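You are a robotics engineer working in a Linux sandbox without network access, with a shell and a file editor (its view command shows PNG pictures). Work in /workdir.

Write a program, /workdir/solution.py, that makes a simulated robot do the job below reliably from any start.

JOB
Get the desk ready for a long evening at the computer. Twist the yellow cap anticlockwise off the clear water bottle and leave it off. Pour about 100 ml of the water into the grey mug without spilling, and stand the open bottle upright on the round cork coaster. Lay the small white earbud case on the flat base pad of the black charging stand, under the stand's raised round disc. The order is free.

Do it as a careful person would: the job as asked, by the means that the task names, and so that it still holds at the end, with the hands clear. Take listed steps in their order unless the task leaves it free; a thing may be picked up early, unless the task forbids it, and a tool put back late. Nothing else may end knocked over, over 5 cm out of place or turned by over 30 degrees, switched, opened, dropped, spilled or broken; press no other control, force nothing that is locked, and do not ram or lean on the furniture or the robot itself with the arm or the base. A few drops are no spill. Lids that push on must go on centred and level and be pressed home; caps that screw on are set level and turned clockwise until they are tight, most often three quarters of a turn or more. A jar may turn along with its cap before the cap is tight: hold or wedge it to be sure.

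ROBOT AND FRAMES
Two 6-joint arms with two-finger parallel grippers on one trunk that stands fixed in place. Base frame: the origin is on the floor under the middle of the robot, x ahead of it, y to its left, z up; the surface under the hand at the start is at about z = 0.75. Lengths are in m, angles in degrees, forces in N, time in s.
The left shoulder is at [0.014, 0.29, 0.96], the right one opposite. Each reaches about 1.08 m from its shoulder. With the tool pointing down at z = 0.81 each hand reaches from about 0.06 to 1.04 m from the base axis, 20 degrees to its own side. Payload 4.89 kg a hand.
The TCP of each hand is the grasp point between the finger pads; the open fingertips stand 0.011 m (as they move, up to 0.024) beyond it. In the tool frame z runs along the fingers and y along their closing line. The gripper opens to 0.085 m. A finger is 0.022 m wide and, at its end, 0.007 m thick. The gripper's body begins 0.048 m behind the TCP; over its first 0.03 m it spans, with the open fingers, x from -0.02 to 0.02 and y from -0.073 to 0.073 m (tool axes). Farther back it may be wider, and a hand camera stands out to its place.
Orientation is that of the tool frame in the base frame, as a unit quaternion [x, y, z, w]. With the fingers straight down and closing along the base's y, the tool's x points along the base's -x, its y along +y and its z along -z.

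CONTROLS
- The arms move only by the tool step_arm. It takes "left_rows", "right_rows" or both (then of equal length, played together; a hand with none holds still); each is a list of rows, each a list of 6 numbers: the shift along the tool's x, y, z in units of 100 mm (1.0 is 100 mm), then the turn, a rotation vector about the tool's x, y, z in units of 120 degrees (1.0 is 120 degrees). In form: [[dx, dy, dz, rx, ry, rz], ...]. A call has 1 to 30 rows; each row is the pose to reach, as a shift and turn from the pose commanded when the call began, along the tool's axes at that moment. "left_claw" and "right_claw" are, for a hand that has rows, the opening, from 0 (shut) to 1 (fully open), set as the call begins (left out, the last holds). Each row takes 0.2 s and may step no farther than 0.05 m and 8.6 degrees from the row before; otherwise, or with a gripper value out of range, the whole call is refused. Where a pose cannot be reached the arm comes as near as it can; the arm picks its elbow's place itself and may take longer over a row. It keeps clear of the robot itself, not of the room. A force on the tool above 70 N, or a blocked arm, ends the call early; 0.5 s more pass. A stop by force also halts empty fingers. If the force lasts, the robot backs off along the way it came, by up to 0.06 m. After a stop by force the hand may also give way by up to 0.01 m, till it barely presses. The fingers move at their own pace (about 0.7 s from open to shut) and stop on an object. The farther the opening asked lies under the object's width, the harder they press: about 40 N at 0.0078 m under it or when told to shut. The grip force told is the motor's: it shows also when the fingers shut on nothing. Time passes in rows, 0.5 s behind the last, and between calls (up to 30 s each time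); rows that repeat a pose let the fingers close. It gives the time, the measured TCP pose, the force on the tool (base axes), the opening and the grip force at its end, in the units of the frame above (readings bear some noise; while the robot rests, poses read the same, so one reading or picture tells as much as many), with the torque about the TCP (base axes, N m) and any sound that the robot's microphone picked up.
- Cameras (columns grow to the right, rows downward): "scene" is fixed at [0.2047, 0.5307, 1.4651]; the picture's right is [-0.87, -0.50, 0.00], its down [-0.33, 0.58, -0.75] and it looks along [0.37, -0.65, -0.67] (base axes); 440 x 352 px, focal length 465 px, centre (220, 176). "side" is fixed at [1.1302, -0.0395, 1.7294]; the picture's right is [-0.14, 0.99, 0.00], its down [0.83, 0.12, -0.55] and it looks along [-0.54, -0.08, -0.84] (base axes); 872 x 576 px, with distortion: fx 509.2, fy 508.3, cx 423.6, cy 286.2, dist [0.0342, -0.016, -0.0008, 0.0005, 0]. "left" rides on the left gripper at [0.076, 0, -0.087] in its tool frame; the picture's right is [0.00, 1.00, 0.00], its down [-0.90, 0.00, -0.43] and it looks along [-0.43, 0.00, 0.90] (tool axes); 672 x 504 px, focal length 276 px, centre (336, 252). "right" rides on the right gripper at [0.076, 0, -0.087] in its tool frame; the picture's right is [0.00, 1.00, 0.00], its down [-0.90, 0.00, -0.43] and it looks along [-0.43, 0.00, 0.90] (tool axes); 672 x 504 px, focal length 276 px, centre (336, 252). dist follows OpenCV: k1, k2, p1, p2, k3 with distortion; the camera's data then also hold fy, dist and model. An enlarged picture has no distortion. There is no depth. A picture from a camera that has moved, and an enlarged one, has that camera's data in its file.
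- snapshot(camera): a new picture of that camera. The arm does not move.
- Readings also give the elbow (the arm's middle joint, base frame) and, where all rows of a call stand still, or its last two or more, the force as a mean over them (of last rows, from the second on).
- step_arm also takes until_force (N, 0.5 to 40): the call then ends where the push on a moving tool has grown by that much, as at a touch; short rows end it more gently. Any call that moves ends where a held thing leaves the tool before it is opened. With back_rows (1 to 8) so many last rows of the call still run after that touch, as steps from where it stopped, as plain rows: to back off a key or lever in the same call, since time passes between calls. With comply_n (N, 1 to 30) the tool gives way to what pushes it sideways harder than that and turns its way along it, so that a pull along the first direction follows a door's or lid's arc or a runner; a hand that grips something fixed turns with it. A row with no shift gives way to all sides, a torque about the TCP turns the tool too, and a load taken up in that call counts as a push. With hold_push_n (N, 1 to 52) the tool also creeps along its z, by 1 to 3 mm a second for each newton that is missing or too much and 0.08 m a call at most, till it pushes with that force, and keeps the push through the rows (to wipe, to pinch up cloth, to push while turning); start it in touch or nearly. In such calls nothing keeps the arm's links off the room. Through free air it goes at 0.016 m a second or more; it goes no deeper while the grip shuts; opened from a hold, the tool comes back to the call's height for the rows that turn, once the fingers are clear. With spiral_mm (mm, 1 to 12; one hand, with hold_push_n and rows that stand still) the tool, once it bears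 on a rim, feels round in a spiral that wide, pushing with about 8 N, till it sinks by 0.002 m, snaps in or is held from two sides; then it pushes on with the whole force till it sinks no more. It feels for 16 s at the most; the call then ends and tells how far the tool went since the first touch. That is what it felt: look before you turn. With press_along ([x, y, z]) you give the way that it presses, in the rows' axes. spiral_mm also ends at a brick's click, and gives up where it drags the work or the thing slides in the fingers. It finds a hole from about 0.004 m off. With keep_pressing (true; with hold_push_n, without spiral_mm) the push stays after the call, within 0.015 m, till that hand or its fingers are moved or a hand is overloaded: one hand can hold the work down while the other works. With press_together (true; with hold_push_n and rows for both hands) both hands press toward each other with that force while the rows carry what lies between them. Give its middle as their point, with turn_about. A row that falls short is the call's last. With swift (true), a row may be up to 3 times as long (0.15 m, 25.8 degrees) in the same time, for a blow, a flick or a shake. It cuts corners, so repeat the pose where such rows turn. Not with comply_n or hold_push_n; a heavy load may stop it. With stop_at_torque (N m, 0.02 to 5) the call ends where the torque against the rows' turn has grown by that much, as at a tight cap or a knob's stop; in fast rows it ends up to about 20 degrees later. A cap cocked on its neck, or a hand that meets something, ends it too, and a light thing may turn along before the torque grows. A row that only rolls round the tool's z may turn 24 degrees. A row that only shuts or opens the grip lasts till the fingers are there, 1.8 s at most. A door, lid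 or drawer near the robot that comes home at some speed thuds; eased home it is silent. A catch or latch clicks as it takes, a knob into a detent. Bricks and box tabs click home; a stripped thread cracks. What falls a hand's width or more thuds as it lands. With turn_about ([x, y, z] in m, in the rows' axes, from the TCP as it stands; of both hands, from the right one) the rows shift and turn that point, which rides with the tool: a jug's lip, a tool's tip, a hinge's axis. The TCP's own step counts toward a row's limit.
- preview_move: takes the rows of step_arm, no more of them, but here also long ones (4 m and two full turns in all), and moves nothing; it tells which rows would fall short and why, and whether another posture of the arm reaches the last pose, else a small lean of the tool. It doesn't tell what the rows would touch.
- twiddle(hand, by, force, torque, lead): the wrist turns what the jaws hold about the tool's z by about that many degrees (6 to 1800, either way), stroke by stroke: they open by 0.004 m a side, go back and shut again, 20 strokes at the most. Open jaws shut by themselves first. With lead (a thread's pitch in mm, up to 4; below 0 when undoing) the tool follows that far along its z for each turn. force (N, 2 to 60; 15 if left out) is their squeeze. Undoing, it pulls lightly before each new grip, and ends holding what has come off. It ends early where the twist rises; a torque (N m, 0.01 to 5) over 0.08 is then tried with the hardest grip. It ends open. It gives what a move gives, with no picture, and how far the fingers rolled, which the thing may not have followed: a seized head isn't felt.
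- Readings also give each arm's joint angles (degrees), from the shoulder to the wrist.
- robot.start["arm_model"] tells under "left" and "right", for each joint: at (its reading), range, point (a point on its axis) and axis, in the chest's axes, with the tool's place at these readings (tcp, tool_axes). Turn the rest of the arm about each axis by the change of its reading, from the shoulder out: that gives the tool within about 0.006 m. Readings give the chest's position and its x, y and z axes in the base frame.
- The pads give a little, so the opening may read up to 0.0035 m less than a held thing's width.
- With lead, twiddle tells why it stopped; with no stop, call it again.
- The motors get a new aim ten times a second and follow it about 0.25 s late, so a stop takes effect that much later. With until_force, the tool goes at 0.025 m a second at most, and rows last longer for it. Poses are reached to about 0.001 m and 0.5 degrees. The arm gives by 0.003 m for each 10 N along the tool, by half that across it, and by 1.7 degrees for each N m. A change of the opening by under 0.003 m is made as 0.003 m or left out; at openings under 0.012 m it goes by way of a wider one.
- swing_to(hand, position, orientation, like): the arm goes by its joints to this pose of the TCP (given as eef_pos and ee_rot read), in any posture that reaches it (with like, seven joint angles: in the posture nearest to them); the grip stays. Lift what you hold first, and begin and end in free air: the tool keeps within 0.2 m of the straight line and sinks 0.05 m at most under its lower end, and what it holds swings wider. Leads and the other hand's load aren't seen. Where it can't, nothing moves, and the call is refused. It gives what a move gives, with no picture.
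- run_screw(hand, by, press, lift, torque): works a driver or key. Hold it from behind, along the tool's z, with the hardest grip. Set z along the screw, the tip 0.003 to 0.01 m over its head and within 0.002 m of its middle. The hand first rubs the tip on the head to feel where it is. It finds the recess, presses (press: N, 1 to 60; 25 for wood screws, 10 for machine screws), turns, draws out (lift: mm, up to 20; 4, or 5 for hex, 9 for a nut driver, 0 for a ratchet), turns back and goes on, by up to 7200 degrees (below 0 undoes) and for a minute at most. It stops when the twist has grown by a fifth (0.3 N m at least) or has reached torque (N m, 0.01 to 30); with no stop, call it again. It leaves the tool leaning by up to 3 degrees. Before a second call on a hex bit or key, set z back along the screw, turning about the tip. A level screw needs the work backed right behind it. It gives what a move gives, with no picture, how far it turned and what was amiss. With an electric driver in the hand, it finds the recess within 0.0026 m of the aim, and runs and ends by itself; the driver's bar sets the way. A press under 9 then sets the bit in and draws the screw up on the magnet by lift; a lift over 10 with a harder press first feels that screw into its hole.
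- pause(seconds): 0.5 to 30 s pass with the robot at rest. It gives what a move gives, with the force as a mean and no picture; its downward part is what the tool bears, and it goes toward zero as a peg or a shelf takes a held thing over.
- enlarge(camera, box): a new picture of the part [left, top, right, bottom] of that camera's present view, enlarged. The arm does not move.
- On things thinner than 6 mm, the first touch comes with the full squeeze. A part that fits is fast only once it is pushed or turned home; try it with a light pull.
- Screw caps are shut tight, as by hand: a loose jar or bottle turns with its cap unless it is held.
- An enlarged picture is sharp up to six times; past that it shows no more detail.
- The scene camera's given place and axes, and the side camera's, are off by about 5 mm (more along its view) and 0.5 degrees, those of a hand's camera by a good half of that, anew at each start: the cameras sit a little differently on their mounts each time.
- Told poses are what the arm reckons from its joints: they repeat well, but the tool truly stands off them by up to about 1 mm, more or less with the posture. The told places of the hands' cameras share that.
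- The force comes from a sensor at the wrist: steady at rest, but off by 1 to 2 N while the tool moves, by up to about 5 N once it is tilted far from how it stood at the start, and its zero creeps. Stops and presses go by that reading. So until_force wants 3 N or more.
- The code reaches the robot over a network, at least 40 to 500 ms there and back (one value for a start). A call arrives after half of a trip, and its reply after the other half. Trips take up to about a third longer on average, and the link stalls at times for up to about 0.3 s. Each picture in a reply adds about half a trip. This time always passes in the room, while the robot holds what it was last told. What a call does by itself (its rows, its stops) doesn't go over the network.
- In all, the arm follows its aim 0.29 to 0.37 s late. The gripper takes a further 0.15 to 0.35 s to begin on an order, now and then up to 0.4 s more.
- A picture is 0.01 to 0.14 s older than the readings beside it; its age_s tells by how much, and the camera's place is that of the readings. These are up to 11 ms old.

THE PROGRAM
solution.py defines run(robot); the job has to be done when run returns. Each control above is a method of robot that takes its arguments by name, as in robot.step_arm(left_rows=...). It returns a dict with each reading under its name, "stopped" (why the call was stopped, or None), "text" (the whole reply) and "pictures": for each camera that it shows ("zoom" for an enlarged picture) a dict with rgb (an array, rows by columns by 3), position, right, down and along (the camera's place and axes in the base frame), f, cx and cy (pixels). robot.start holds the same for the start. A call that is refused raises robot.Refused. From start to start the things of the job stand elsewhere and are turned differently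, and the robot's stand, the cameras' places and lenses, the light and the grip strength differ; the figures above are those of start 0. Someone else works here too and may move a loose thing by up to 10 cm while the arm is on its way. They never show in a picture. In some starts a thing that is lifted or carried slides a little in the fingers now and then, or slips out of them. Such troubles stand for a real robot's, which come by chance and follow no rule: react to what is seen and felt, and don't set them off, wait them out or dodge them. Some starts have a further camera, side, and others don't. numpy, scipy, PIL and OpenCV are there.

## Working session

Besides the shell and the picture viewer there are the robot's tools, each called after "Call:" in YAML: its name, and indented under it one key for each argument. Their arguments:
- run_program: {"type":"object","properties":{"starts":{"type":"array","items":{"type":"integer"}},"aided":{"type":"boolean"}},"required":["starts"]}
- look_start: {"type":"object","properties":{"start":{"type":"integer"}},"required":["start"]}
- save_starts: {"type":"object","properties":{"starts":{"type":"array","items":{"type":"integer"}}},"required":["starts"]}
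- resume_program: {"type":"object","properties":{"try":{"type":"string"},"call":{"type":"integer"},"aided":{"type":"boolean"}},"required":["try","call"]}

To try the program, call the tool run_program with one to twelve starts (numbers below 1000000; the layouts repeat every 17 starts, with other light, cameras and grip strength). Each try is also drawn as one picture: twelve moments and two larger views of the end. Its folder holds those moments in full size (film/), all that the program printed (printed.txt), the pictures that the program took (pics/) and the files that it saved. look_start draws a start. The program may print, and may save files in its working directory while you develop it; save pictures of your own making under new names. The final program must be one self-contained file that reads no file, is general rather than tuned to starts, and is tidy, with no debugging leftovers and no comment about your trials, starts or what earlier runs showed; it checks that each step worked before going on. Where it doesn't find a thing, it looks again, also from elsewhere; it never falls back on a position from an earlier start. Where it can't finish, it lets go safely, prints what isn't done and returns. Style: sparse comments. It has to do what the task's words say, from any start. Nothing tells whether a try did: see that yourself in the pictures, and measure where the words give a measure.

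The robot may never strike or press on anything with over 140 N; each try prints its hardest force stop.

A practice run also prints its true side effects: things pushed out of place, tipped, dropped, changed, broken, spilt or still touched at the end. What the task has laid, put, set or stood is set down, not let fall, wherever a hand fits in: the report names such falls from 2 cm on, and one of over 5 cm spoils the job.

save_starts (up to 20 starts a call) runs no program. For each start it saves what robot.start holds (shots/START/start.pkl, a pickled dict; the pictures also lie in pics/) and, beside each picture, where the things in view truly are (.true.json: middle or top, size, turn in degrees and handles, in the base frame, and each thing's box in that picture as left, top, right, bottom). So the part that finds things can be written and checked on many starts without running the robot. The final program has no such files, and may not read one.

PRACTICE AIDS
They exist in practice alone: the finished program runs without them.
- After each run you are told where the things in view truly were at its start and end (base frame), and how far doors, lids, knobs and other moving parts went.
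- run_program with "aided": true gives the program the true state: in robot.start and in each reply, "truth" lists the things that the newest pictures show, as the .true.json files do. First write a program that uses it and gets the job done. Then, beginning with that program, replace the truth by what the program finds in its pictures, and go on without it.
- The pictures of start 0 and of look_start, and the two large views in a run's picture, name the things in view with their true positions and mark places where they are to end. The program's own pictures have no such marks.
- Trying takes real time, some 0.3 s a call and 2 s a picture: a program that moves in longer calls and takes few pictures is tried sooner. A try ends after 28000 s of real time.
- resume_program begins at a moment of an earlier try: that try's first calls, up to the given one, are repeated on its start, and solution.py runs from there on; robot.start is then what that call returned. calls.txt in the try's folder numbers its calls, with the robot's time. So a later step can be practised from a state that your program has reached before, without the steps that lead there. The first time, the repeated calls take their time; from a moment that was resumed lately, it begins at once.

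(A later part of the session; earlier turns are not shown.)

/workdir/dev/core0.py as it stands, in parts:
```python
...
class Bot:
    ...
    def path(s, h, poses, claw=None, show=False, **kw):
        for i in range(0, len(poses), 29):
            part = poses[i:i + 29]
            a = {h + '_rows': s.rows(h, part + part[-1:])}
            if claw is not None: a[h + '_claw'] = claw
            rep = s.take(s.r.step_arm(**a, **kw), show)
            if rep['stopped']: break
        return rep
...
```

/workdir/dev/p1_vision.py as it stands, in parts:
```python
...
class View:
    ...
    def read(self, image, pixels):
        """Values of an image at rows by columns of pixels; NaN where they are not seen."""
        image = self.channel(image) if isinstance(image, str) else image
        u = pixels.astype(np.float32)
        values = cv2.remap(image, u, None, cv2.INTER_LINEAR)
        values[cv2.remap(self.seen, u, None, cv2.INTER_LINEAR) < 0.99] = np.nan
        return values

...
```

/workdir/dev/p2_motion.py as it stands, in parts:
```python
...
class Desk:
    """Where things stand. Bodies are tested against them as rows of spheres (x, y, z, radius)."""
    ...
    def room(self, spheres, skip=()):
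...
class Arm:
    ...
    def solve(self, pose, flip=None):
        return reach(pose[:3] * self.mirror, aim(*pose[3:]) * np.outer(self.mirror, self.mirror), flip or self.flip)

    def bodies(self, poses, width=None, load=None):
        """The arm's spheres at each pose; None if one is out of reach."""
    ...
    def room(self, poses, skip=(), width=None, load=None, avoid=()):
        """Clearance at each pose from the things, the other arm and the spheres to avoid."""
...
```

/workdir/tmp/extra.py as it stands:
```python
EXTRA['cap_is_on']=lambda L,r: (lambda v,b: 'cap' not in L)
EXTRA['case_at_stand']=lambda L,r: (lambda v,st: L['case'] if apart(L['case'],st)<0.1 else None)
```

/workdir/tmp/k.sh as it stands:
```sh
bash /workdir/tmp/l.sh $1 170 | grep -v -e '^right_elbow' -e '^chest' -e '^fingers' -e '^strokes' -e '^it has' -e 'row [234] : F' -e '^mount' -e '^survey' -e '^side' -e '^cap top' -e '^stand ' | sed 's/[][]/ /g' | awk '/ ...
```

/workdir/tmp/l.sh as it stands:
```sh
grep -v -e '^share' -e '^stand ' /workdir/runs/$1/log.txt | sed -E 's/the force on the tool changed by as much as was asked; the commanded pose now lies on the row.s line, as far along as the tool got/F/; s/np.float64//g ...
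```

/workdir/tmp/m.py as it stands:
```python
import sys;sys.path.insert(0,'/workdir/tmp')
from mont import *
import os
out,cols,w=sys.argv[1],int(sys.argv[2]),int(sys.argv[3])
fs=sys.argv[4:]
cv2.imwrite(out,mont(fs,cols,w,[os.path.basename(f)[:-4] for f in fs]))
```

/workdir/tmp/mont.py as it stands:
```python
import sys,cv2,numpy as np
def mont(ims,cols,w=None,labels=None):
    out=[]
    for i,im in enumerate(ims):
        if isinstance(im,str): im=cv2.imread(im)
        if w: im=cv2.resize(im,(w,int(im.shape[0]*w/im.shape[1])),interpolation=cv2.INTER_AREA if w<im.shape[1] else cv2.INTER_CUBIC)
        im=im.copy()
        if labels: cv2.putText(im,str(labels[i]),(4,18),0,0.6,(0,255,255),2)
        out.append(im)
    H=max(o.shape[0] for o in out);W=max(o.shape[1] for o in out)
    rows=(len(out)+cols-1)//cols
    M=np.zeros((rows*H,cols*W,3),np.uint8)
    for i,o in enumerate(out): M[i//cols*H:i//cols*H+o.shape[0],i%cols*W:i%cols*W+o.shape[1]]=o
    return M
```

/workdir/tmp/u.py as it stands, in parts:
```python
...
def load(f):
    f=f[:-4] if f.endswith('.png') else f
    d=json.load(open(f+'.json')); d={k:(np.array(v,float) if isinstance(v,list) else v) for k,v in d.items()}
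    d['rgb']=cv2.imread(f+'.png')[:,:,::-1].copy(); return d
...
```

Call:
run_program:
  starts: [70,72,78,68]

```text
start 70: the program ran to its end; ended at 154 s after 75 calls; force stops 0; side effects: none; picture: runs/022_start70/film.png
truly, at the start (base frame, m): water bottle middle [0.52, 0.12, 0.856], turned 42.0 degrees; mug middle [0.633, -0.21, 0.797], turned -53.0 degrees; coaster top [0.549, 0.378, 0.756], turned 168.0 degrees; earbud case middle [0.597, -0.05, 0.758], turned -33.0 degrees; charging stand base pad top [0.997, 0.026, 0.767], turned -79.0 degrees; lid middle [0.52, 0.12, 0.96], turned 42.0 degrees; earbud case lid middle [0.597, -0.05, 0.771], turned to -0.0 degrees (shut 0.0, open 105.0); red usb stick middle [0.765, -0.276, 0.754], turned 45.0 degrees; coaster middle [0.549, 0.378, 0.753], turned 168.0 degrees; desk lamp middle [0.696, 0.592, 0.955], turned 85.0 degrees; pen middle [0.733, -0.05, 0.755], turned -88.0 degrees; space bar middle [0.854, -0.217, 0.776], slid to -0.0 (shut 0.0, open 0.004); second alt key middle [0.851, -0.288, 0.776], slid to -0.0 (shut 0.0, open 0.004); alt key middle [0.857, -0.145, 0.776], slid to -0.0 (shut 0.0, open 0.004); function key middle [0.85, -0.312, 0.776], slid to -0.0 (shut 0.0, open 0.004); letter n key middle [0.872, -0.234, 0.776], slid to -0.0 (shut 0.0, open 0.004)
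truly, at the end (base frame, m): water bottle middle [0.52, 0.12, 0.856], turned 42.0 degrees; mug middle [0.633, -0.21, 0.797], turned -53.0 degrees; coaster top [0.549, 0.378, 0.756], turned 168.0 degrees; earbud case middle [1.0, 0.026, 0.775], turned -78.0 degrees; charging stand base pad top [0.997, 0.026, 0.767], turned -79.0 degrees; phone charging disc middle [0.997, 0.055, 0.881], turned to -0.0 degrees (shut 0.0, open 73.0); control key middle [0.859, -0.098, 0.776], slid to -0.0 (shut 0.0, open 0.004); shift key middle [0.877, -0.108, 0.776], slid to -0.0 (shut 0.0, open 0.004); system key middle [0.858, -0.122, 0.776], slid to -0.0 (shut 0.0, open 0.004); caps lock key middle [0.897, -0.104, 0.777], slid to -0.0 (shut 0.0, open 0.004); tab key middle [0.916, -0.103, 0.778], slid to -0.0 (shut 0.0, open 0.004); letter z key middle [0.876, -0.139, 0.776], slid to -0.0 (shut 0.0, open 0.004); alt key middle [0.857, -0.145, 0.776], slid to -0.0 (shut 0.0, open 0.004); letter a key middle [0.895, -0.13, 0.777], slid to -0.0 (shut 0.0, open 0.004); escape key middle [0.935, -0.099, 0.779], slid to -0.0 (shut 0.0, open 0.004); letter q key middle [0.915, -0.126, 0.778], slid to -0.0 (shut 0.0, open 0.004)
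truly, parts that move: earbud case lid turns from 0 (shut) to 105 (open) degrees: -0 at the start, -0 to 66.2 on the way, 0.2 at the end; space bar slides from 0 (shut) to 4 (open) mm: -0 at the start, -0 to -0 on the way, -0 at the end; second alt key slides from 0 (shut) to 4 (open) mm: -0 at the start, -0 to -0 on the way, -0 at the end; alt key slides from 0 (shut) to 4 (open) mm: -0 at the start, -0 to -0 on the way, -0 at the end; function key slides from 0 (shut) to 4 (open) mm: -0 at the start, -0 to -0 on the way, -0 at the end; letter n key slides from 0 (shut) to 4 (open) mm: -0 at the start, -0 to -0 on the way, -0 at the end; letter b key slides from 0 (shut) to 4 (open) mm: -0 at the start, -0 to -0 on the way, -0 at the end; letter m key slides from 0 (shut) to 4 (open) mm: -0 at the start, -0 to -0 on the way, -0 at the end
None

start 72: the program ran to its end; ended at 379 s after 233 calls; force stops 0; side effects: bud case is still touched; bud case doesn't lie flat; picture: runs/022_start72/film.png
truly, at the start (base frame, m): water bottle middle [0.573, -0.065, 0.856], turned 118.0 degrees; mug middle [0.514, -0.392, 0.797], turned -71.0 degrees; coaster top [0.543, 0.189, 0.756], turned -83.0 degrees; earbud case middle [0.683, -0.288, 0.758], turned -176.0 degrees; charging stand base pad top [0.947, -0.074, 0.767], turned -79.0 degrees; lid middle [0.573, -0.065, 0.96], turned 118.0 degrees; coaster middle [0.543, 0.189, 0.753], turned -83.0 degrees; earbud case lid middle [0.683, -0.288, 0.771], turned to -0.0 degrees (shut 0.0, open 105.0); red usb stick middle [0.715, -0.376, 0.754], turned 45.0 degrees
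truly, at the end (base frame, m): water bottle middle [0.573, -0.065, 0.856], turned 118.0 degrees; mug middle [0.517, -0.387, 0.797], turned -72.0 degrees; coaster top [0.543, 0.189, 0.756], turned -83.0 degrees; earbud case middle [0.703, -0.264, 0.789], turned 103.0 degrees; charging stand base pad top [0.947, -0.074, 0.767], turned -79.0 degrees; earbud case lid middle [0.746, -0.254, 0.787], turned to 104.7 degrees (shut 0.0, open 105.0); alt key middle [0.807, -0.245, 0.776], slid to -0.0 (shut 0.0, open 0.004); system key middle [0.808, -0.222, 0.776], slid to -0.0 (shut 0.0, open 0.004); space bar middle [0.804, -0.317, 0.776], slid to -0.0 (shut 0.0, open 0.004); red usb stick middle [0.715, -0.376, 0.754], turned 45.0 degrees; letter c key middle [0.824, -0.277, 0.776], slid to -0.0 (shut 0.0, open 0.004); long watch strap middle [0.727, -0.15, 0.752], turned to 0.8 degrees (shut -20.0, open 75.0); letter x key middle [0.825, -0.258, 0.776], slid to -0.0 (shut 0.0, open 0.004); pen middle [0.683, -0.15, 0.755], turned -88.0 degrees; letter v key middle [0.824, -0.296, 0.776], slid to -0.0 (shut 0.0, open 0.004); control key middle [0.809, -0.198, 0.776], slid to -0.0 (shut 0.0, open 0.004)
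truly, parts that move: earbud case lid turns from 0 (shut) to 105 (open) degrees: -0 at the start, -0 to 105 on the way, 104.7 at the end; system key slides from 0 (shut) to 4 (open) mm: -0 at the start, -0 to -0 on the way, -0 at the end; alt key slides from 0 (shut) to 4 (open) mm: -0 at the start, -0 to -0 on the way, -0 at the end; control key slides from 0 (shut) to 4 (open) mm: -0 at the start, -0 to -0 on the way, -0 at the end; shift key slides from 0 (shut) to 4 (open) mm: -0 at the start, -0 to -0 on the way, -0 at the end; letter z key slides from 0 (shut) to 4 (open) mm: -0 at the start, -0 to -0 on the way, -0 at the end; letter x key slides from 0 (shut) to 4 (open) mm: -0 at the start, -0 to -0 on the way, -0 at the end; letter c key slides from 0 (shut) to 4 (open) mm: -0 at the start, -0 to -0 on the way, -0 at the end
the case slid in the fingers

start 78: the program ran to its end; ended at 173 s after 96 calls; force stops 0; side effects: none; picture: runs/022_start78/film.png
truly, at the start (base frame, m): water bottle middle [0.62, 0.202, 0.856], turned -35.0 degrees; mug middle [0.59, -0.459, 0.797], turned -10.0 degrees; coaster top [0.536, 0.055, 0.756], turned -99.0 degrees; earbud case middle [0.582, -0.249, 0.758], turned -97.0 degrees; charging stand base pad top [0.997, -0.074, 0.767], turned -79.0 degrees; lid middle [0.62, 0.202, 0.96], turned -35.0 degrees; earbud case lid middle [0.582, -0.249, 0.771], turned to -0.0 degrees (shut 0.0, open 105.0); desk lamp middle [0.696, 0.492, 0.955], turned 85.0 degrees; red usb stick middle [0.765, -0.376, 0.754], turned 45.0 degrees; pen middle [0.733, -0.15, 0.755], turned -88.0 degrees; space bar middle [0.854, -0.317, 0.776], slid to -0.0 (shut 0.0, open 0.004); alt key middle [0.857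, -0.245, 0.776], slid to -0.0 (shut 0.0, open 0.004); system key middle [0.858, -0.222, 0.776], slid to -0.0 (shut 0.0, open 0.004); long watch strap middle [0.777, -0.15, 0.752], turned to 0.8 degrees (shut -20.0, open 75.0); yellow pencil middle [0.792, 0.398, 0.828], turned -86.0 degrees; letter v key middle [0.874, -0.296, 0.776], slid to -0.0 (shut 0.0, open 0.004)
truly, at the end (base frame, m): water bottle middle [0.62, 0.202, 0.856], turned -35.0 degrees; mug middle [0.59, -0.46, 0.797], turned -9.0 degrees; coaster top [0.536, 0.055, 0.756], turned -99.0 degrees; earbud case middle [1.0, -0.078, 0.775], turned -79.0 degrees; charging stand base pad top [0.997, -0.074, 0.767], turned -79.0 degrees; phone charging disc middle [0.997, -0.045, 0.881], turned to -0.0 degrees (shut 0.0, open 73.0); control key middle [0.859, -0.198, 0.776], slid to -0.0 (shut 0.0, open 0.004); shift key middle [0.877, -0.208, 0.776], slid to -0.0 (shut 0.0, open 0.004); system key middle [0.858, -0.222, 0.776], slid to -0.0 (shut 0.0, open 0.004); caps lock key middle [0.897, -0.204, 0.777], slid to -0.0 (shut 0.0, open 0.004); tab key middle [0.916, -0.203, 0.778], slid to -0.0 (shut 0.0, open 0.004); alt key middle [0.857, -0.245, 0.776], slid to -0.0 (shut 0.0, open 0.004); letter z key middle [0.876, -0.239, 0.776], slid to -0.0 (shut 0.0, open 0.004); letter a key middle [0.895, -0.23, 0.777], slid to -0.0 (shut 0.0, open 0.004); long watch strap middle [0.777, -0.15, 0.752], turned to 0.8 degrees (shut -20.0, open 75.0); escape key middle [0.935, -0.199, 0.779], slid to -0.0 (shut 0.0, open 0.004)
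truly, parts that move: earbud case lid turns from 0 (shut) to 105 (open) degrees: -0 at the start, -0.1 to 68.3 on the way, -0 at the end; space bar slides from 0 (shut) to 4 (open) mm: -0 at the start, -0 to -0 on the way, -0 at the end; alt key slides from 0 (shut) to 4 (open) mm: -0 at the start, -0 to -0 on the way, -0 at the end; system key slides from 0 (shut) to 4 (open) mm: -0 at the start, -0 to -0 on the way, -0 at the end; long watch strap turns from -20 (shut) to 75 (open) degrees: 0.8 at the start, 0.8 to 0.8 on the way, 0.8 at the end; letter v key slides from 0 (shut) to 4 (open) mm: -0 at the start, -0 to -0 on the way, -0 at the end; letter c key slides from 0 (shut) to 4 (open) mm: -0 at the start, -0 to -0 on the way, -0 at the end; control key slides from 0 (shut) to 4 (open) mm: -0 at the start, -0 to -0 on the way, -0 at the end
None

start 68: the program ran to its end; ended at 183 s after 87 calls; force stops 0; side effects: none; picture: runs/022_start68/film.png
truly, at the start (base frame, m): water bottle middle [0.492, -0.046, 0.856], turned -132.0 degrees; mug middle [0.587, -0.364, 0.797], turned 90.0 degrees; coaster top [0.504, 0.116, 0.756], turned 124.0 degrees; earbud case middle [0.627, -0.252, 0.758], turned -160.0 degrees; charging stand base pad top [0.947, -0.074, 0.767], turned -79.0 degrees; lid middle [0.492, -0.046, 0.96], turned -132.0 degrees; paint brush middle [0.717, -0.515, 0.758], turned -99.0 degrees; second control key middle [0.798, -0.459, 0.776], slid to -0.0 (shut 0.0, open 0.004); menu key middle [0.799, -0.436, 0.776], slid to -0.0 (shut 0.0, open 0.004); function key middle [0.8, -0.412, 0.776], slid to -0.0 (shut 0.0, open 0.004); red usb stick middle [0.715, -0.376, 0.754], turned 45.0 degrees; second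 shift key middle [0.817, -0.446, 0.776], slid to -0.0 (shut 0.0, open 0.004); second alt key middle [0.801, -0.388, 0.776], slid to -0.0 (shut 0.0, open 0.004); primary mouse button middle [0.879, -0.547, 0.821], slid to -0.0 (shut 0.0, open 0.001); slash key middle [0.819, -0.41, 0.776], slid to -0.0 (shut 0.0, open 0.004); full-stop key middle [0.82, -0.391, 0.776], slid to -0.0 (shut 0.0, open 0.004)
truly, at the end (base frame, m): water bottle middle [0.492, -0.046, 0.856], turned -132.0 degrees; mug middle [0.587, -0.364, 0.797], turned 90.0 degrees; coaster top [0.504, 0.116, 0.756], turned 124.0 degrees; earbud case middle [0.95, -0.075, 0.775], turned -79.0 degrees; charging stand base pad top [0.947, -0.074, 0.767], turned -79.0 degrees; phone charging disc middle [0.947, -0.045, 0.881], turned to -0.0 degrees (shut 0.0, open 73.0); control key middle [0.809, -0.198, 0.776], slid to -0.0 (shut 0.0, open 0.004); shift key middle [0.827, -0.208, 0.776], slid to -0.0 (shut 0.0, open 0.004); system key middle [0.808, -0.222, 0.776], slid to -0.0 (shut 0.0, open 0.004); caps lock key middle [0.847, -0.204, 0.777], slid to -0.0 (shut 0.0, open 0.004); tab key middle [0.866, -0.203, 0.778], slid to -0.0 (shut 0.0, open 0.004); alt key middle [0.807, -0.245, 0.776], slid to -0.0 (shut 0.0, open 0.004); letter z key middle [0.826, -0.239, 0.776], slid to -0.0 (shut 0.0, open 0.004); letter a key middle [0.845, -0.23, 0.777], slid to -0.0 (shut 0.0, open 0.004); escape key middle [0.885, -0.199, 0.779], slid to -0.0 (shut 0.0, open 0.004); letter q key middle [0.865, -0.226, 0.778], slid to -0.0 (shut 0.0, open 0.004)
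truly, parts that move: second control key slides from 0 (shut) to 4 (open) mm: -0 at the start, -0 to -0 on the way, -0 at the end; menu key slides from 0 (shut) to 4 (open) mm: -0 at the start, -0 to -0 on the way, -0 at the end; function key slides from 0 (shut) to 4 (open) mm: -0 at the start, -0 to -0 on the way, -0 at the end; second shift key slides from 0 (shut) to 4 (open) mm: -0 at the start, -0 to -0 on the way, -0 at the end; second alt key slides from 0 (shut) to 4 (open) mm: -0 at the start, -0 to -0 on the way, -0 at the end; primary mouse button slides from 0 (shut) to 1 (open) mm: -0 at the start, -0 to -0 on the way, -0 at the end; slash key slides from 0 (shut) to 4 (open) mm: -0 at the start, -0 to -0 on the way, -0 at the end; full-stop key slides from 0 (shut) to 4 (open) mm: -0 at the start, -0 to -0 on the way, -0 at the end
None
```

```bash
cd /workdir && for s in 70 78 72; do echo "== $s"; bash tmp/k.sh 022_start$s | cut -c1-2600; done; rm -f tmp/a.png; F=$(ls runs/022_start72/pics/*zoom.png | sed -n 12,27p); python3 tmp/m.py tmp/a.png 4 400 $F
```

```text
== 70
on pad None 1.0003 0.0267 11.4927 | slanted 0.0137 case held 0.0579 | seam 0.0158/0.31 seam 0.0080/0.19 trouble the case slid in the fingers | stroke 0. 0. 0. 0.0003 0.0002 0.0591 -0.5 -1. 0.8 | F fold 0.66 0. 0.7745 34.992 50. 180. 0.0007 -0. 0.0468 | F stroke -0.8192 -0.5735 -0. -0.0062 -0.0041 0.0479 0.1 -1.7 3.2 | fold 0.66 0. 0.7745 34.992 50. 180. -0.0051 -0.0042 0.0477 | stroke 0.8192 0.5735 0. 0.0213 0.0144 0.0253 -0.6 -1.2 0.9 | F fold 0.66 0. 0.7745 34.992 50. 180. 0.0212 0.0144 0.0172 | on pad None 1.0003 0.0265 11.3939 | slanted 0.0079 case held 0.0579 | seam 0.0160/0.60 seam 0.0153/0.81 F put case 0.0003 -0.0007 0.0006 -0.3 -0.7 2.3 0.0579 | on pad 1.002 0.0279 0.78 1.0002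 0.0266 11.348 | 
== 78
on pad None 0.9982 -0.0743 11.1707 | g:case(None) g:case(None) g:case(None) g:case(None) slanted 0.0197 case held 0.058 | seam 0.0168/0.31 seam 0.0170/0.19 trouble the case slid in the fingers | stroke 0. 0. 0. 0.0018 -0.0004 0.0595 -0.3 0.1 -0.4 | F fold 0.72 -0.24 0.7745 15.2551 50. 180. -0. -0.0001 0.0464 | F stroke -0.9648 -0.2631 -0. -0.0108 -0.0026 0.0473 -0.6 -0.2 0.2 | fold 0.72 -0.24 0.7745 15.2551 50. 180. -0.0104 -0.0026 0.0474 | F stroke 0.9648 0.2631 0. 0.0204 0.0058 0.0244 -0.2 0.3 0.3 | fold 0.72 -0.24 0.7745 15.2551 50. 180. 0.0203 0.0046 0.0237 | on pad None 0.998 -0.0742 11.1107 | slanted 0.0108 case held 0.0608 | seam 0.0168/0.45 seam 0.0160/0.42 F put case 0.0002 -0.0004 0.0039 0.1 0.1 1.4 0.0605 | on pad 1.0006 -0.077 0.78 0.998 -0.074 11.0544 | 
== 72
on pad None 0.9502 -0.0744 11.1458 | slanted 0.004 upright 0.0192 case held 0.058 | F put case 0.0003 -0.0001 0.0006 -0.5 -0.1 0.3 0.058 | slanted 0.02 case held 0.058 | seam 0.0158/0.32 seam 0.0198/0.25 F trouble something is in the way of the pad | stroke 0. 0. 0. -0.0001 0.0006 0.06 0.2 -1.7 2. | F fold 0.72 -0.28 0.7745 11.9761 50. 180. 0.0008 -0.0001 0.0425 | F stroke -0.9782 -0.2075 -0. -0.0092 -0.0018 0.0425 -0.2 -1.9 2.1 | fold 0.72 -0.28 0.7745 11.9761 50. 180. -0.0089 -0.0017 0.0425 | stroke 0.9782 0.2075 0. 0.0052 0.0012 0.0387 0.5 -1. 3. | fold 0.72 -0.28 0.7745 11.9761 50. 180. 0.0052 0.001 0.0385 | on pad None 0.9501 -0.0742 10.9595 | slanted 0.0069 case held 0.058 | seam 0.0090/0.03 seam 0.0148/0.03 trouble the case slid in the fingers | stroke 0. 0. 0. -0.0012 0.0001 0.0602 -0.1 -1.4 1.5 | stopped right stopped in row 22 : the arm was blocked (forearm on something outside); the commanded pose is now the measured one 0.7231 -0.2851 0.7937 11.9761 50. 180. | g:stand(None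) g:stand(None) g:stand(None) g:stand(None) g:stand(None) g:stand(None) g:stand(None) g:stand(None) trouble the stand was not found | stroke 0. 0. 0. -0.0001 0.0001 0.0603 -0.6 -0.2 -0.9 | F fold 0.56 0.32 0.7745 55.9541 88. 180. 0.0003 0.0004 0.0348 | F stroke -0.5599 -0.8286 -0. -0.0051 -0.0085 0.0347 -0.7 -1.2 2.4 | fold 0.56 0.32 0.7745 55.9541 88. 180. -0.0055 -0.008 0.0348 | F stroke 0.5599 0.8286 0. -0.0005 -0.002 0.0354 -1.3 0. 2.5 | fold 0.56 0.32 0.7745 55.9541 88. 180. -0.0004 -0.0018 0.0354 | on pad None 0.9505 -0.0743 11.5113 | slanted -0.0035 upright 0.0198 case held 0.0576 | F put case 0.0001 0.0001 -0.0001 -0.1 -0.1 0.3 0.0576 | slanted 0.02 case held 0.058 | seam 0.0098/0.02 seam 0.0198/0.04 trouble the case slid in the fingers | stroke 0. 0. 0. -0.0001 0.0006 0.0609 -0.8 -1.1 1.5 | fold 0.7 -0.28 0.7745 12.3391 50. 180. 0.0011 -0.0009 0.0006 | stopped right None 0.6988 -0.2784 0.8577 12.3391 50. 180. 0.7 -0.28 0.87 12.3391 50. 180. -0.2 -1.4 1.2 0.0784 | on pad None 0.9501 -0.0742 11.0853 | slanted 0.007 case held 0.058 | seam 0.0100/0.03 seam 0.0163/0.04 trouble the case slid in the fingers | stroke 0. 0. 0. 0.0001 -0.0004 0.059 -0.2 -1.1 1.5 | F fold 0.7 -0.28 0.7745 12.3391 50. 180. 0.0001 0.0001 0.0021 | on pad None 0.9505 -0.0742 11.2034 | slanted 0.0074 case held 0.058 | seam 0.0083/0.02 seam 0.0198/0.03 trouble the case slid in the fingers | stroke 0. 0. 0. -0.0014 0.0006 0.06 0. -1.4 1.2 | stopped right stopped in row 23 : the arm was blocked (forearm on something outside); the commanded pose is now the measured one 0.7021 -0.2646 0.7937 14.0362 50.
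```

View /workdir/tmp/a.png

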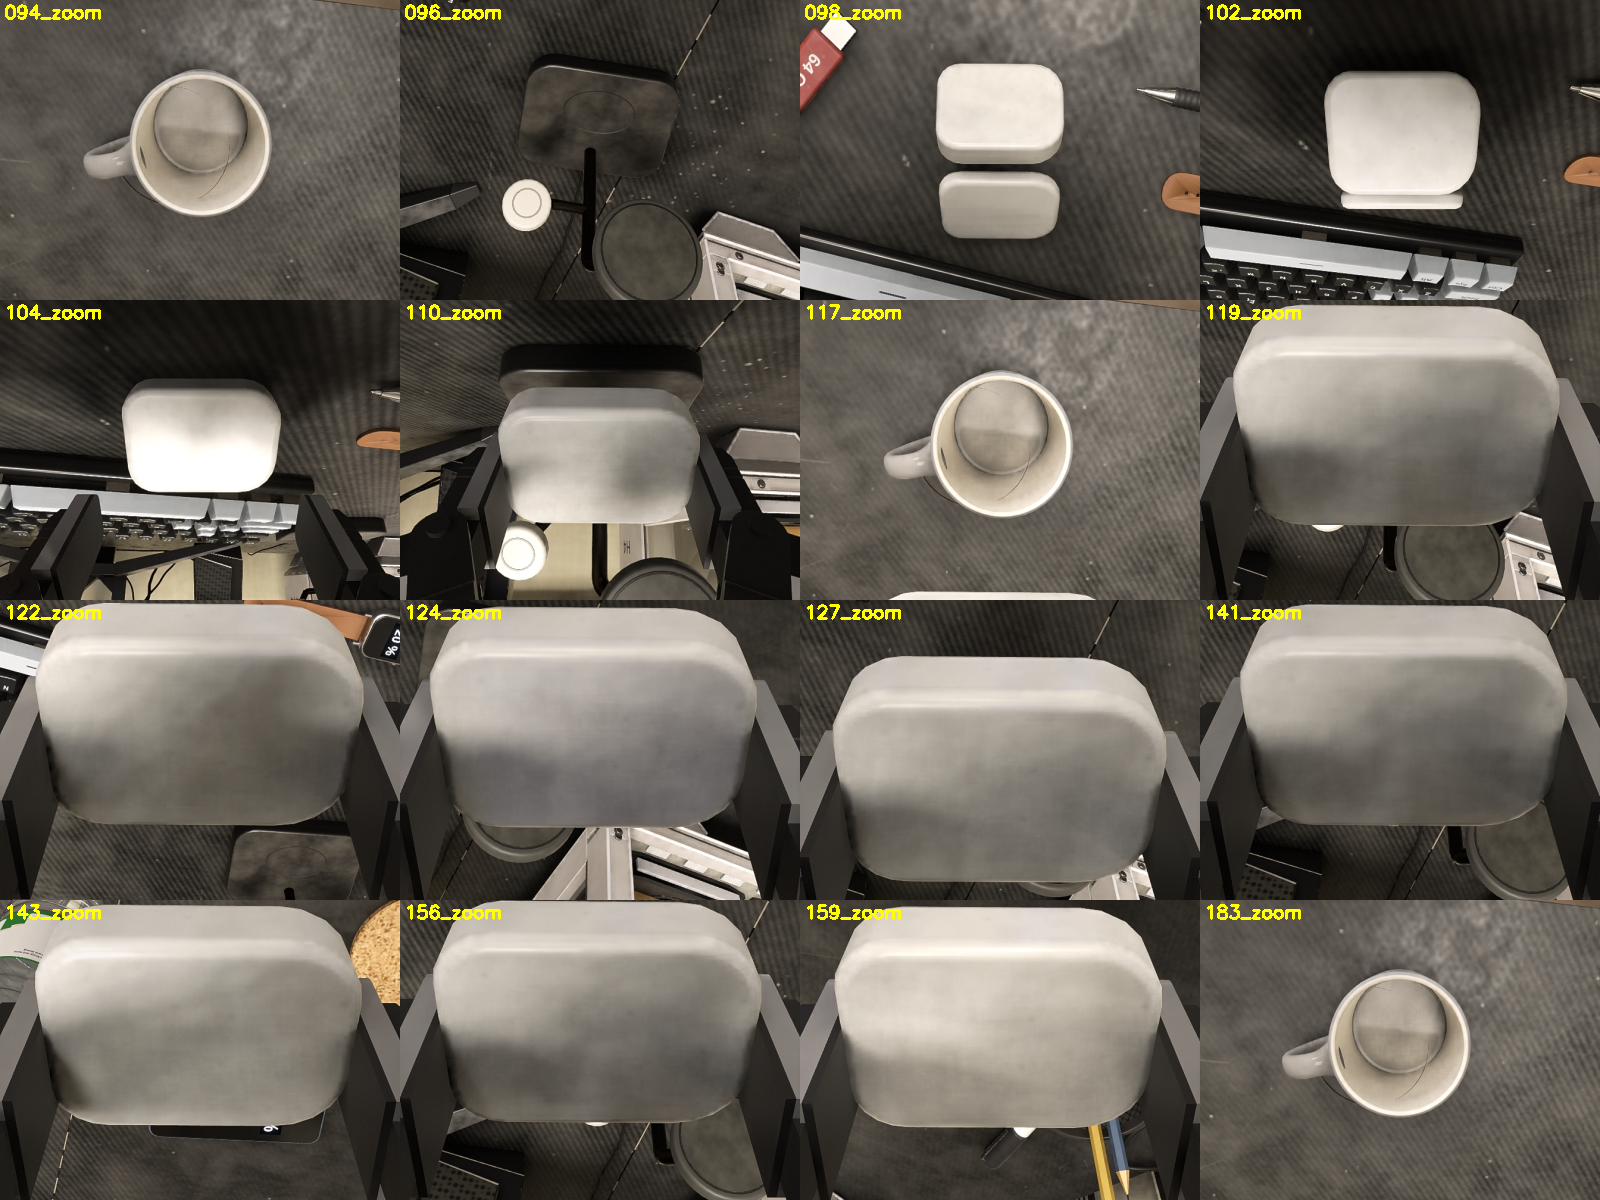

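```bash
cd /workdir && grep -n "blocked\|fell short\|right None" runs/022_start72/log.txt | cut -c1-330; ls runs/022_start72/film; cat > tmp/t27.py <<'E'
import sys; sys.argv=['x']; 
exec(open('/workdir/tmp/fake.py').read().split("class Refused")[0])
np.set_printoptions(suppress=True,precision=3,linewidth=200)
st=pickle.load(open('/workdir/shots/4/start.pkl','rb'))
class R: start=st
d=Desk(); d.places={'mug':np.array([0.513,-0.3735,0])}; d.handle=-71
a=Arm(R,d,'right')
for p in ([0.7231,-0.2851,0.7937,11.98,50,180],[0.7021,-0.2646,0.7937,14.04,50,180],[0.7,-0.28,0.7745,12.34,50,180]):
    b=a.bodies([np.array(p)],0.06)[0]; r=d.room(b,('top',)); k=np.argsort(r)[:4]
    print(a.solve(np.array(p))[0]); print(np.c_[k-len(b),b[k],r[k]])
print(b[-19:])
E
python3 tmp/t27.py; grep "glance mug" runs/022_start72/log.txt | cut -c1-80
```

```text
62:stopped right stopped in row 22 (right hand): the arm was blocked (forearm on something outside); the commanded pose is now the measured one [  0.7231  -0.2851   0.7937  11.9761  50.     180.    ] [  0.72    -0.28     0.7695  11.9761  50.     180.    ] [-0.1 -1.3  1.4] 0.058
120:stopped right None [  0.6988  -0.2784   0.8577  12.3391  50.     180.    ] [  0.7     -0.28     0.87    12.3391  50.     180.    ] [-0.2 -1.4  1.2] 0.0784
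150:stopped right stopped in row 23 (right hand): the arm was blocked (forearm on something outside); the commanded pose is now the measured one [  0.7021  -0.2646   0.7937  14.0362  50.     180.    ] [  0.7     -0.26     0.7695  14.0362  50.     180.    ] [ 0.2 -1.4  1.2] 0.058
00_0s.png
01_29s.png
02_47s.png
03_70s.png
04_90s.png
05_114s.png
06_137s.png
07_171s.png
08_206s.png
09_256s.png
10_309s.png
11_379s.png
[ -3.544  41.162 116.953 197.07   80.094 -12.013]
[[-4.     0.474 -0.311  0.9    0.045  0.02 ]
 [-6.     0.489 -0.376  0.916  0.045  0.026]
 [-7.     0.485 -0.446  0.916  0.05   0.031]
 [-5.     0.494 -0.307  0.916  0.045  0.032]]
[ -1.914  40.235 119.676 198.807  79.824 -12.352]
[[-6.     0.471 -0.364  0.916  0.045  0.026]
 [-7.     0.469 -0.434  0.916  0.05   0.029]
 [-4.     0.454 -0.299  0.901  0.045  0.033]
 [-5.     0.474 -0.294  0.916  0.045  0.041]]
[ -3.22   42.798 120.18  201.928  80.071 -12.041]
[[-6.     0.467 -0.373  0.897  0.045  0.007]
 [-4.     0.451 -0.308  0.881  0.045  0.017]
 [-7.     0.463 -0.443  0.897  0.05   0.019]
 [-5.     0.471 -0.303  0.897  0.045  0.022]]
[[ 0.068 -0.282  0.96   0.065]
 [ 0.14  -0.286  1.038  0.065]
 [ 0.212 -0.29   1.116  0.065]
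 [ 0.284 -0.294  1.194  0.065]
 [ 0.356 -0.298  1.272  0.065]
 [ 0.348 -0.436  1.272  0.065]
 [ 0.365 -0.437  1.218  0.05 ]
 [ 0.381 -0.438  1.165  0.05 ]
 [ 0.397 -0.439  1.111  0.05 ]
 [ 0.414 -0.44   1.058  0.05 ]
 [ 0.43  -0.441  1.004  0.05 ]
 [ 0.446 -0.442  0.951  0.05 ]
 [ 0.463 -0.443  0.897  0.05 ]
 [ 0.467 -0.373  0.897  0.045]
 [ 0.471 -0.303  0.897  0.045]
 [ 0.451 -0.308  0.881  0.045]
 [ 0.509 -0.311  0.928  0.045]
 [ 0.548 -0.313  0.96   0.045]
 [ 0.535 -0.316  0.975  0.045]]
glance mug [ 0.51  -0.376] [ 0.5092 -0.3755  0.    ] mug
glance mug [ 0.5092 -0.3755] [ 0.5093 -0.3755  0.    ] mug
glance mug [ 0.5093 -0.3755] [ 0.5093 -0.3747  0.    ] mug
glance mug [ 0.5093 -0.3747] [ 0.5095 -0.3749  0.    ] mug
glance mug [ 0.5095 -0.3749] [ 0.5128 -0.3722  0.    ] mug
glance mug [ 0.5128 -0.3722] [ 0.5136 -0.3704  0.    ] mug
```

View /workdir/runs/022_start72/film.png

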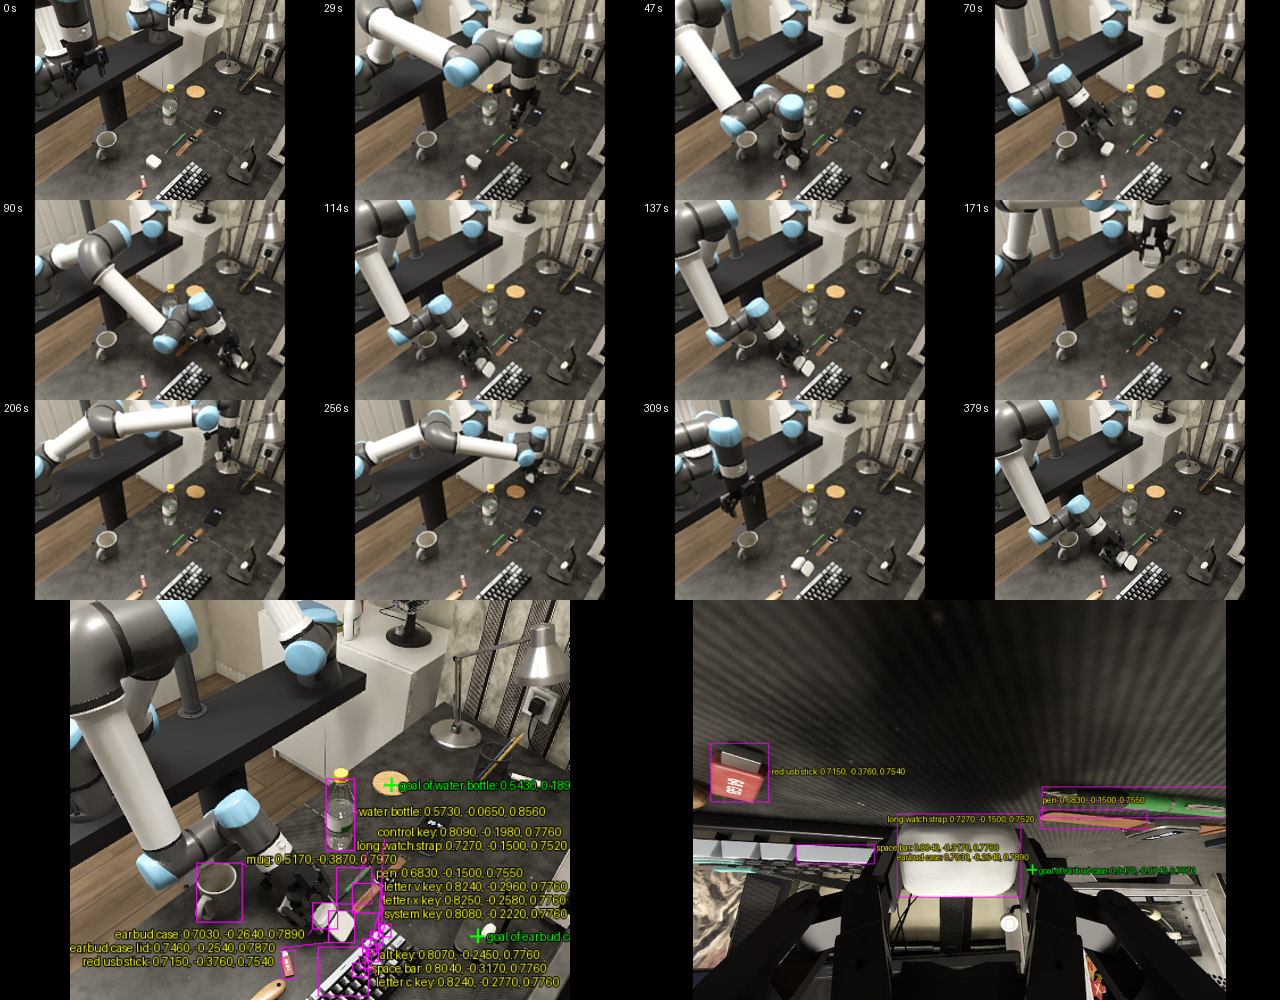

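```bash
cd /workdir && cat > tmp/t28.py <<'E'
import sys; sys.argv=['x']; 
exec(open('/workdir/tmp/fake.py').read().split("class Refused")[0])
np.set_printoptions(suppress=True,precision=3,linewidth=200)
st=pickle.load(open('/workdir/shots/72/start.pkl','rb')) if os.path.exists('/workdir/shots/72/start.pkl') else pickle.load(open('/workdir/shots/4/start.pkl','rb'))
print(st['arm_model']['right']); print(st['chest position'],st['right_joint angles'],st['right_elbow'])
E
python3 tmp/t28.py; python3 -c "
import cv2
a=cv2.imread('/workdir/runs/022_start72/film/11_379s.png'); print(a.shape); b=cv2.imread('/workdir/runs/022_start72/film/06_137s.png')
import numpy as np
cv2.imwrite('/workdir/tmp/a.png',np.hstack([cv2.resize(x,None,fx=800/x.shape[1],fy=800/x.shape[1],interpolation=cv2.INTER_CUBIC) for x in (a,b)]))"; ls shots | tr '\n' ' '
```

```text
{'at': [-5.98, -8.72, 0.0, 90.02, 81.29, 90.01, -5.96], 'range': [[-170.0, 170.0], [-95.0, 112.0], [0.0, 0.0], [2.0, 164.0], [-66.0, 273.0], [-170.0, 170.0], [-175.0, 175.0]], 'point': [[0.06, -0.42, 0.0], [0.0744, -0.2828, 0.0], [0.0744, -0.2828, 0.0], [-0.0034, -0.4063, 0.4201], [0.382, -0.4467, 0.4794], [0.3952, -0.3204, 0.4794], [0.4947, -0.3308, 0.3794]], 'axis': [[0.0, 0.0, 1.0], [0.1042, 0.9946, 0.0], [0.0, 0.0, 0.0], [0.1042, 0.9946, 0.0], [-0.1042, -0.9946, 0.0], [-0.9946, 0.1042, 0.0002], [-0.0002, -0.0001, -1.0]], 'slides': [False, False, False, False, False, False, False], 'tcp': [0.4947, -0.3308, 0.2373], 'tool_axes': [[-1.0, 0.0005, 0.0002], [0.0005, 1.0, -0.0001], [-0.0002, -0.0001, -1.0]]}
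[0.0, 0.0, 0.9599] [-6.0, -8.7, 0.0, 90.0, 81.3, 90.0, -6.0] [-0.003, -0.406, 1.3798]
(400, 640, 3)
0 1 10 1000 11 12 13 14 15 16 17 18 19 2 20 2001 21 22 23 24 25 26 27 28 29 3 30 30002 31 32 33 4 5 6 7 8 9 
```

View /workdir/tmp/a.png

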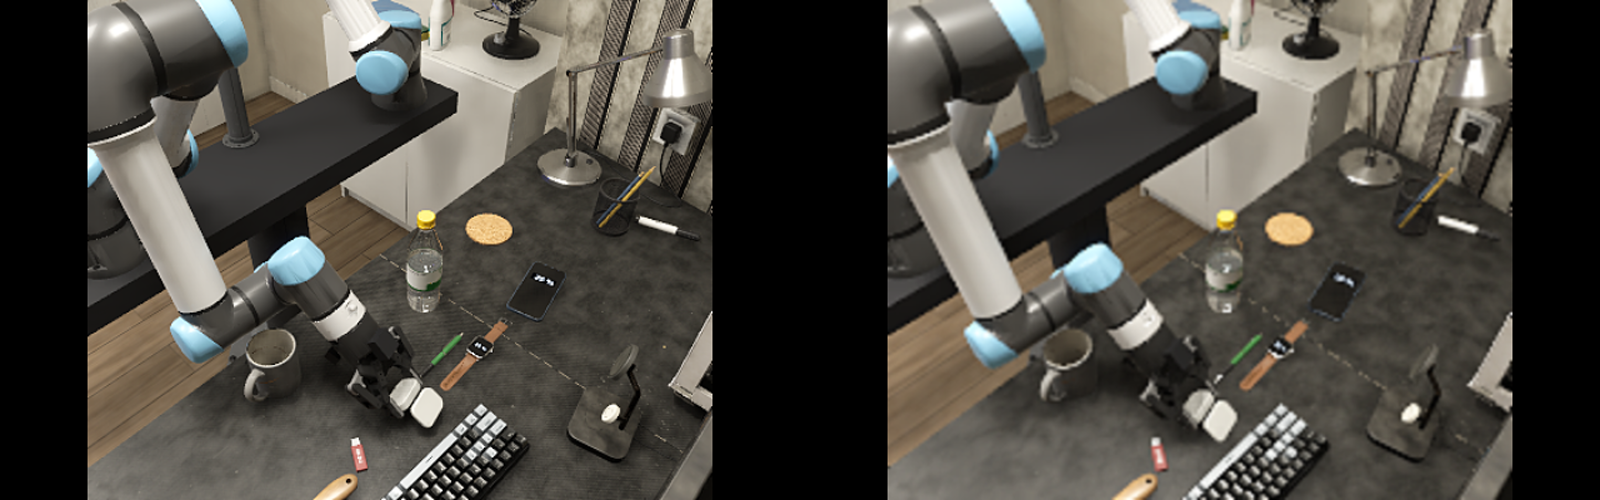

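```bash
cd /workdir && cat runs/01[4-9]*/log.txt runs/02*/log.txt | grep ^seam | awk '$3>0.2{k=sprintf("%.4f",$2); n[k]++; s[k]=s[k] sprintf(" %.2f",$3)} END{for(k in n) print k,n[k],substr(s[k],1,150)}' | sort
```

```text
0.0075 6  0.32 0.32 0.35 0.35 0.28 0.28
0.0078 4  1.04 1.04 0.34 0.34
0.0080 6  0.83 0.83 0.28 0.28 0.86 0.86
0.0083 8  0.80 0.80 0.90 0.90 0.29 0.29 0.35 0.33
0.0085 14  0.39 0.39 0.36 0.36 0.34 0.34 0.39 0.39 0.32 0.32 0.30 0.30 0.36 0.36
0.0088 15  0.34 0.34 0.32 0.32 0.23 0.23 0.26 0.26 0.30 0.30 0.32 0.32 0.37 0.37 0.36
0.0090 25  0.26 0.26 0.26 0.26 0.23 0.23 0.25 0.25 0.31 0.31 0.30 0.30 0.33 0.33 0.21 0.21 0.27 0.27 0.34 0.34 0.30 0.30 0.40 0.44 0.42
0.0093 2  0.25 1.70
0.0110 2  0.20 0.20
0.0135 1  0.25
0.0148 4  0.73 0.67 0.79 0.79
0.0150 12  0.71 0.79 0.68 0.87 0.60 0.81 0.91 0.73 0.78 0.80 0.68 0.64
0.0153 9  0.78 0.72 0.75 0.78 0.69 0.72 0.81 0.82 0.81
0.0155 39  0.45 0.44 0.52 0.71 0.71 0.43 0.45 0.48 0.48 0.56 0.56 0.60 0.46 0.58 0.80 0.80 0.62 0.77 0.77 0.47 0.78 0.78 0.80 0.80 0.49 0.56 0.37 0.60 0.73 0.81
0.0158 65  0.41 0.50 0.57 0.50 0.47 0.47 0.58 0.53 0.51 0.53 0.54 0.57 0.56 0.55 0.56 0.54 0.74 0.74 0.55 0.52 0.48 0.80 0.80 0.53 0.48 0.53 0.47 0.45 0.59 0.53
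0.0160 14  0.53 0.57 0.74 0.41 0.44 0.56 0.49 0.73 0.27 0.67 0.36 0.48 0.60 0.42
0.0163 4  0.50 0.65 0.45 0.55
0.0165 3  0.53 0.47 0.66
0.0168 2  0.31 0.45
0.0185 1  0.68
0.0188 1  0.68
0.0198 1  0.25
```

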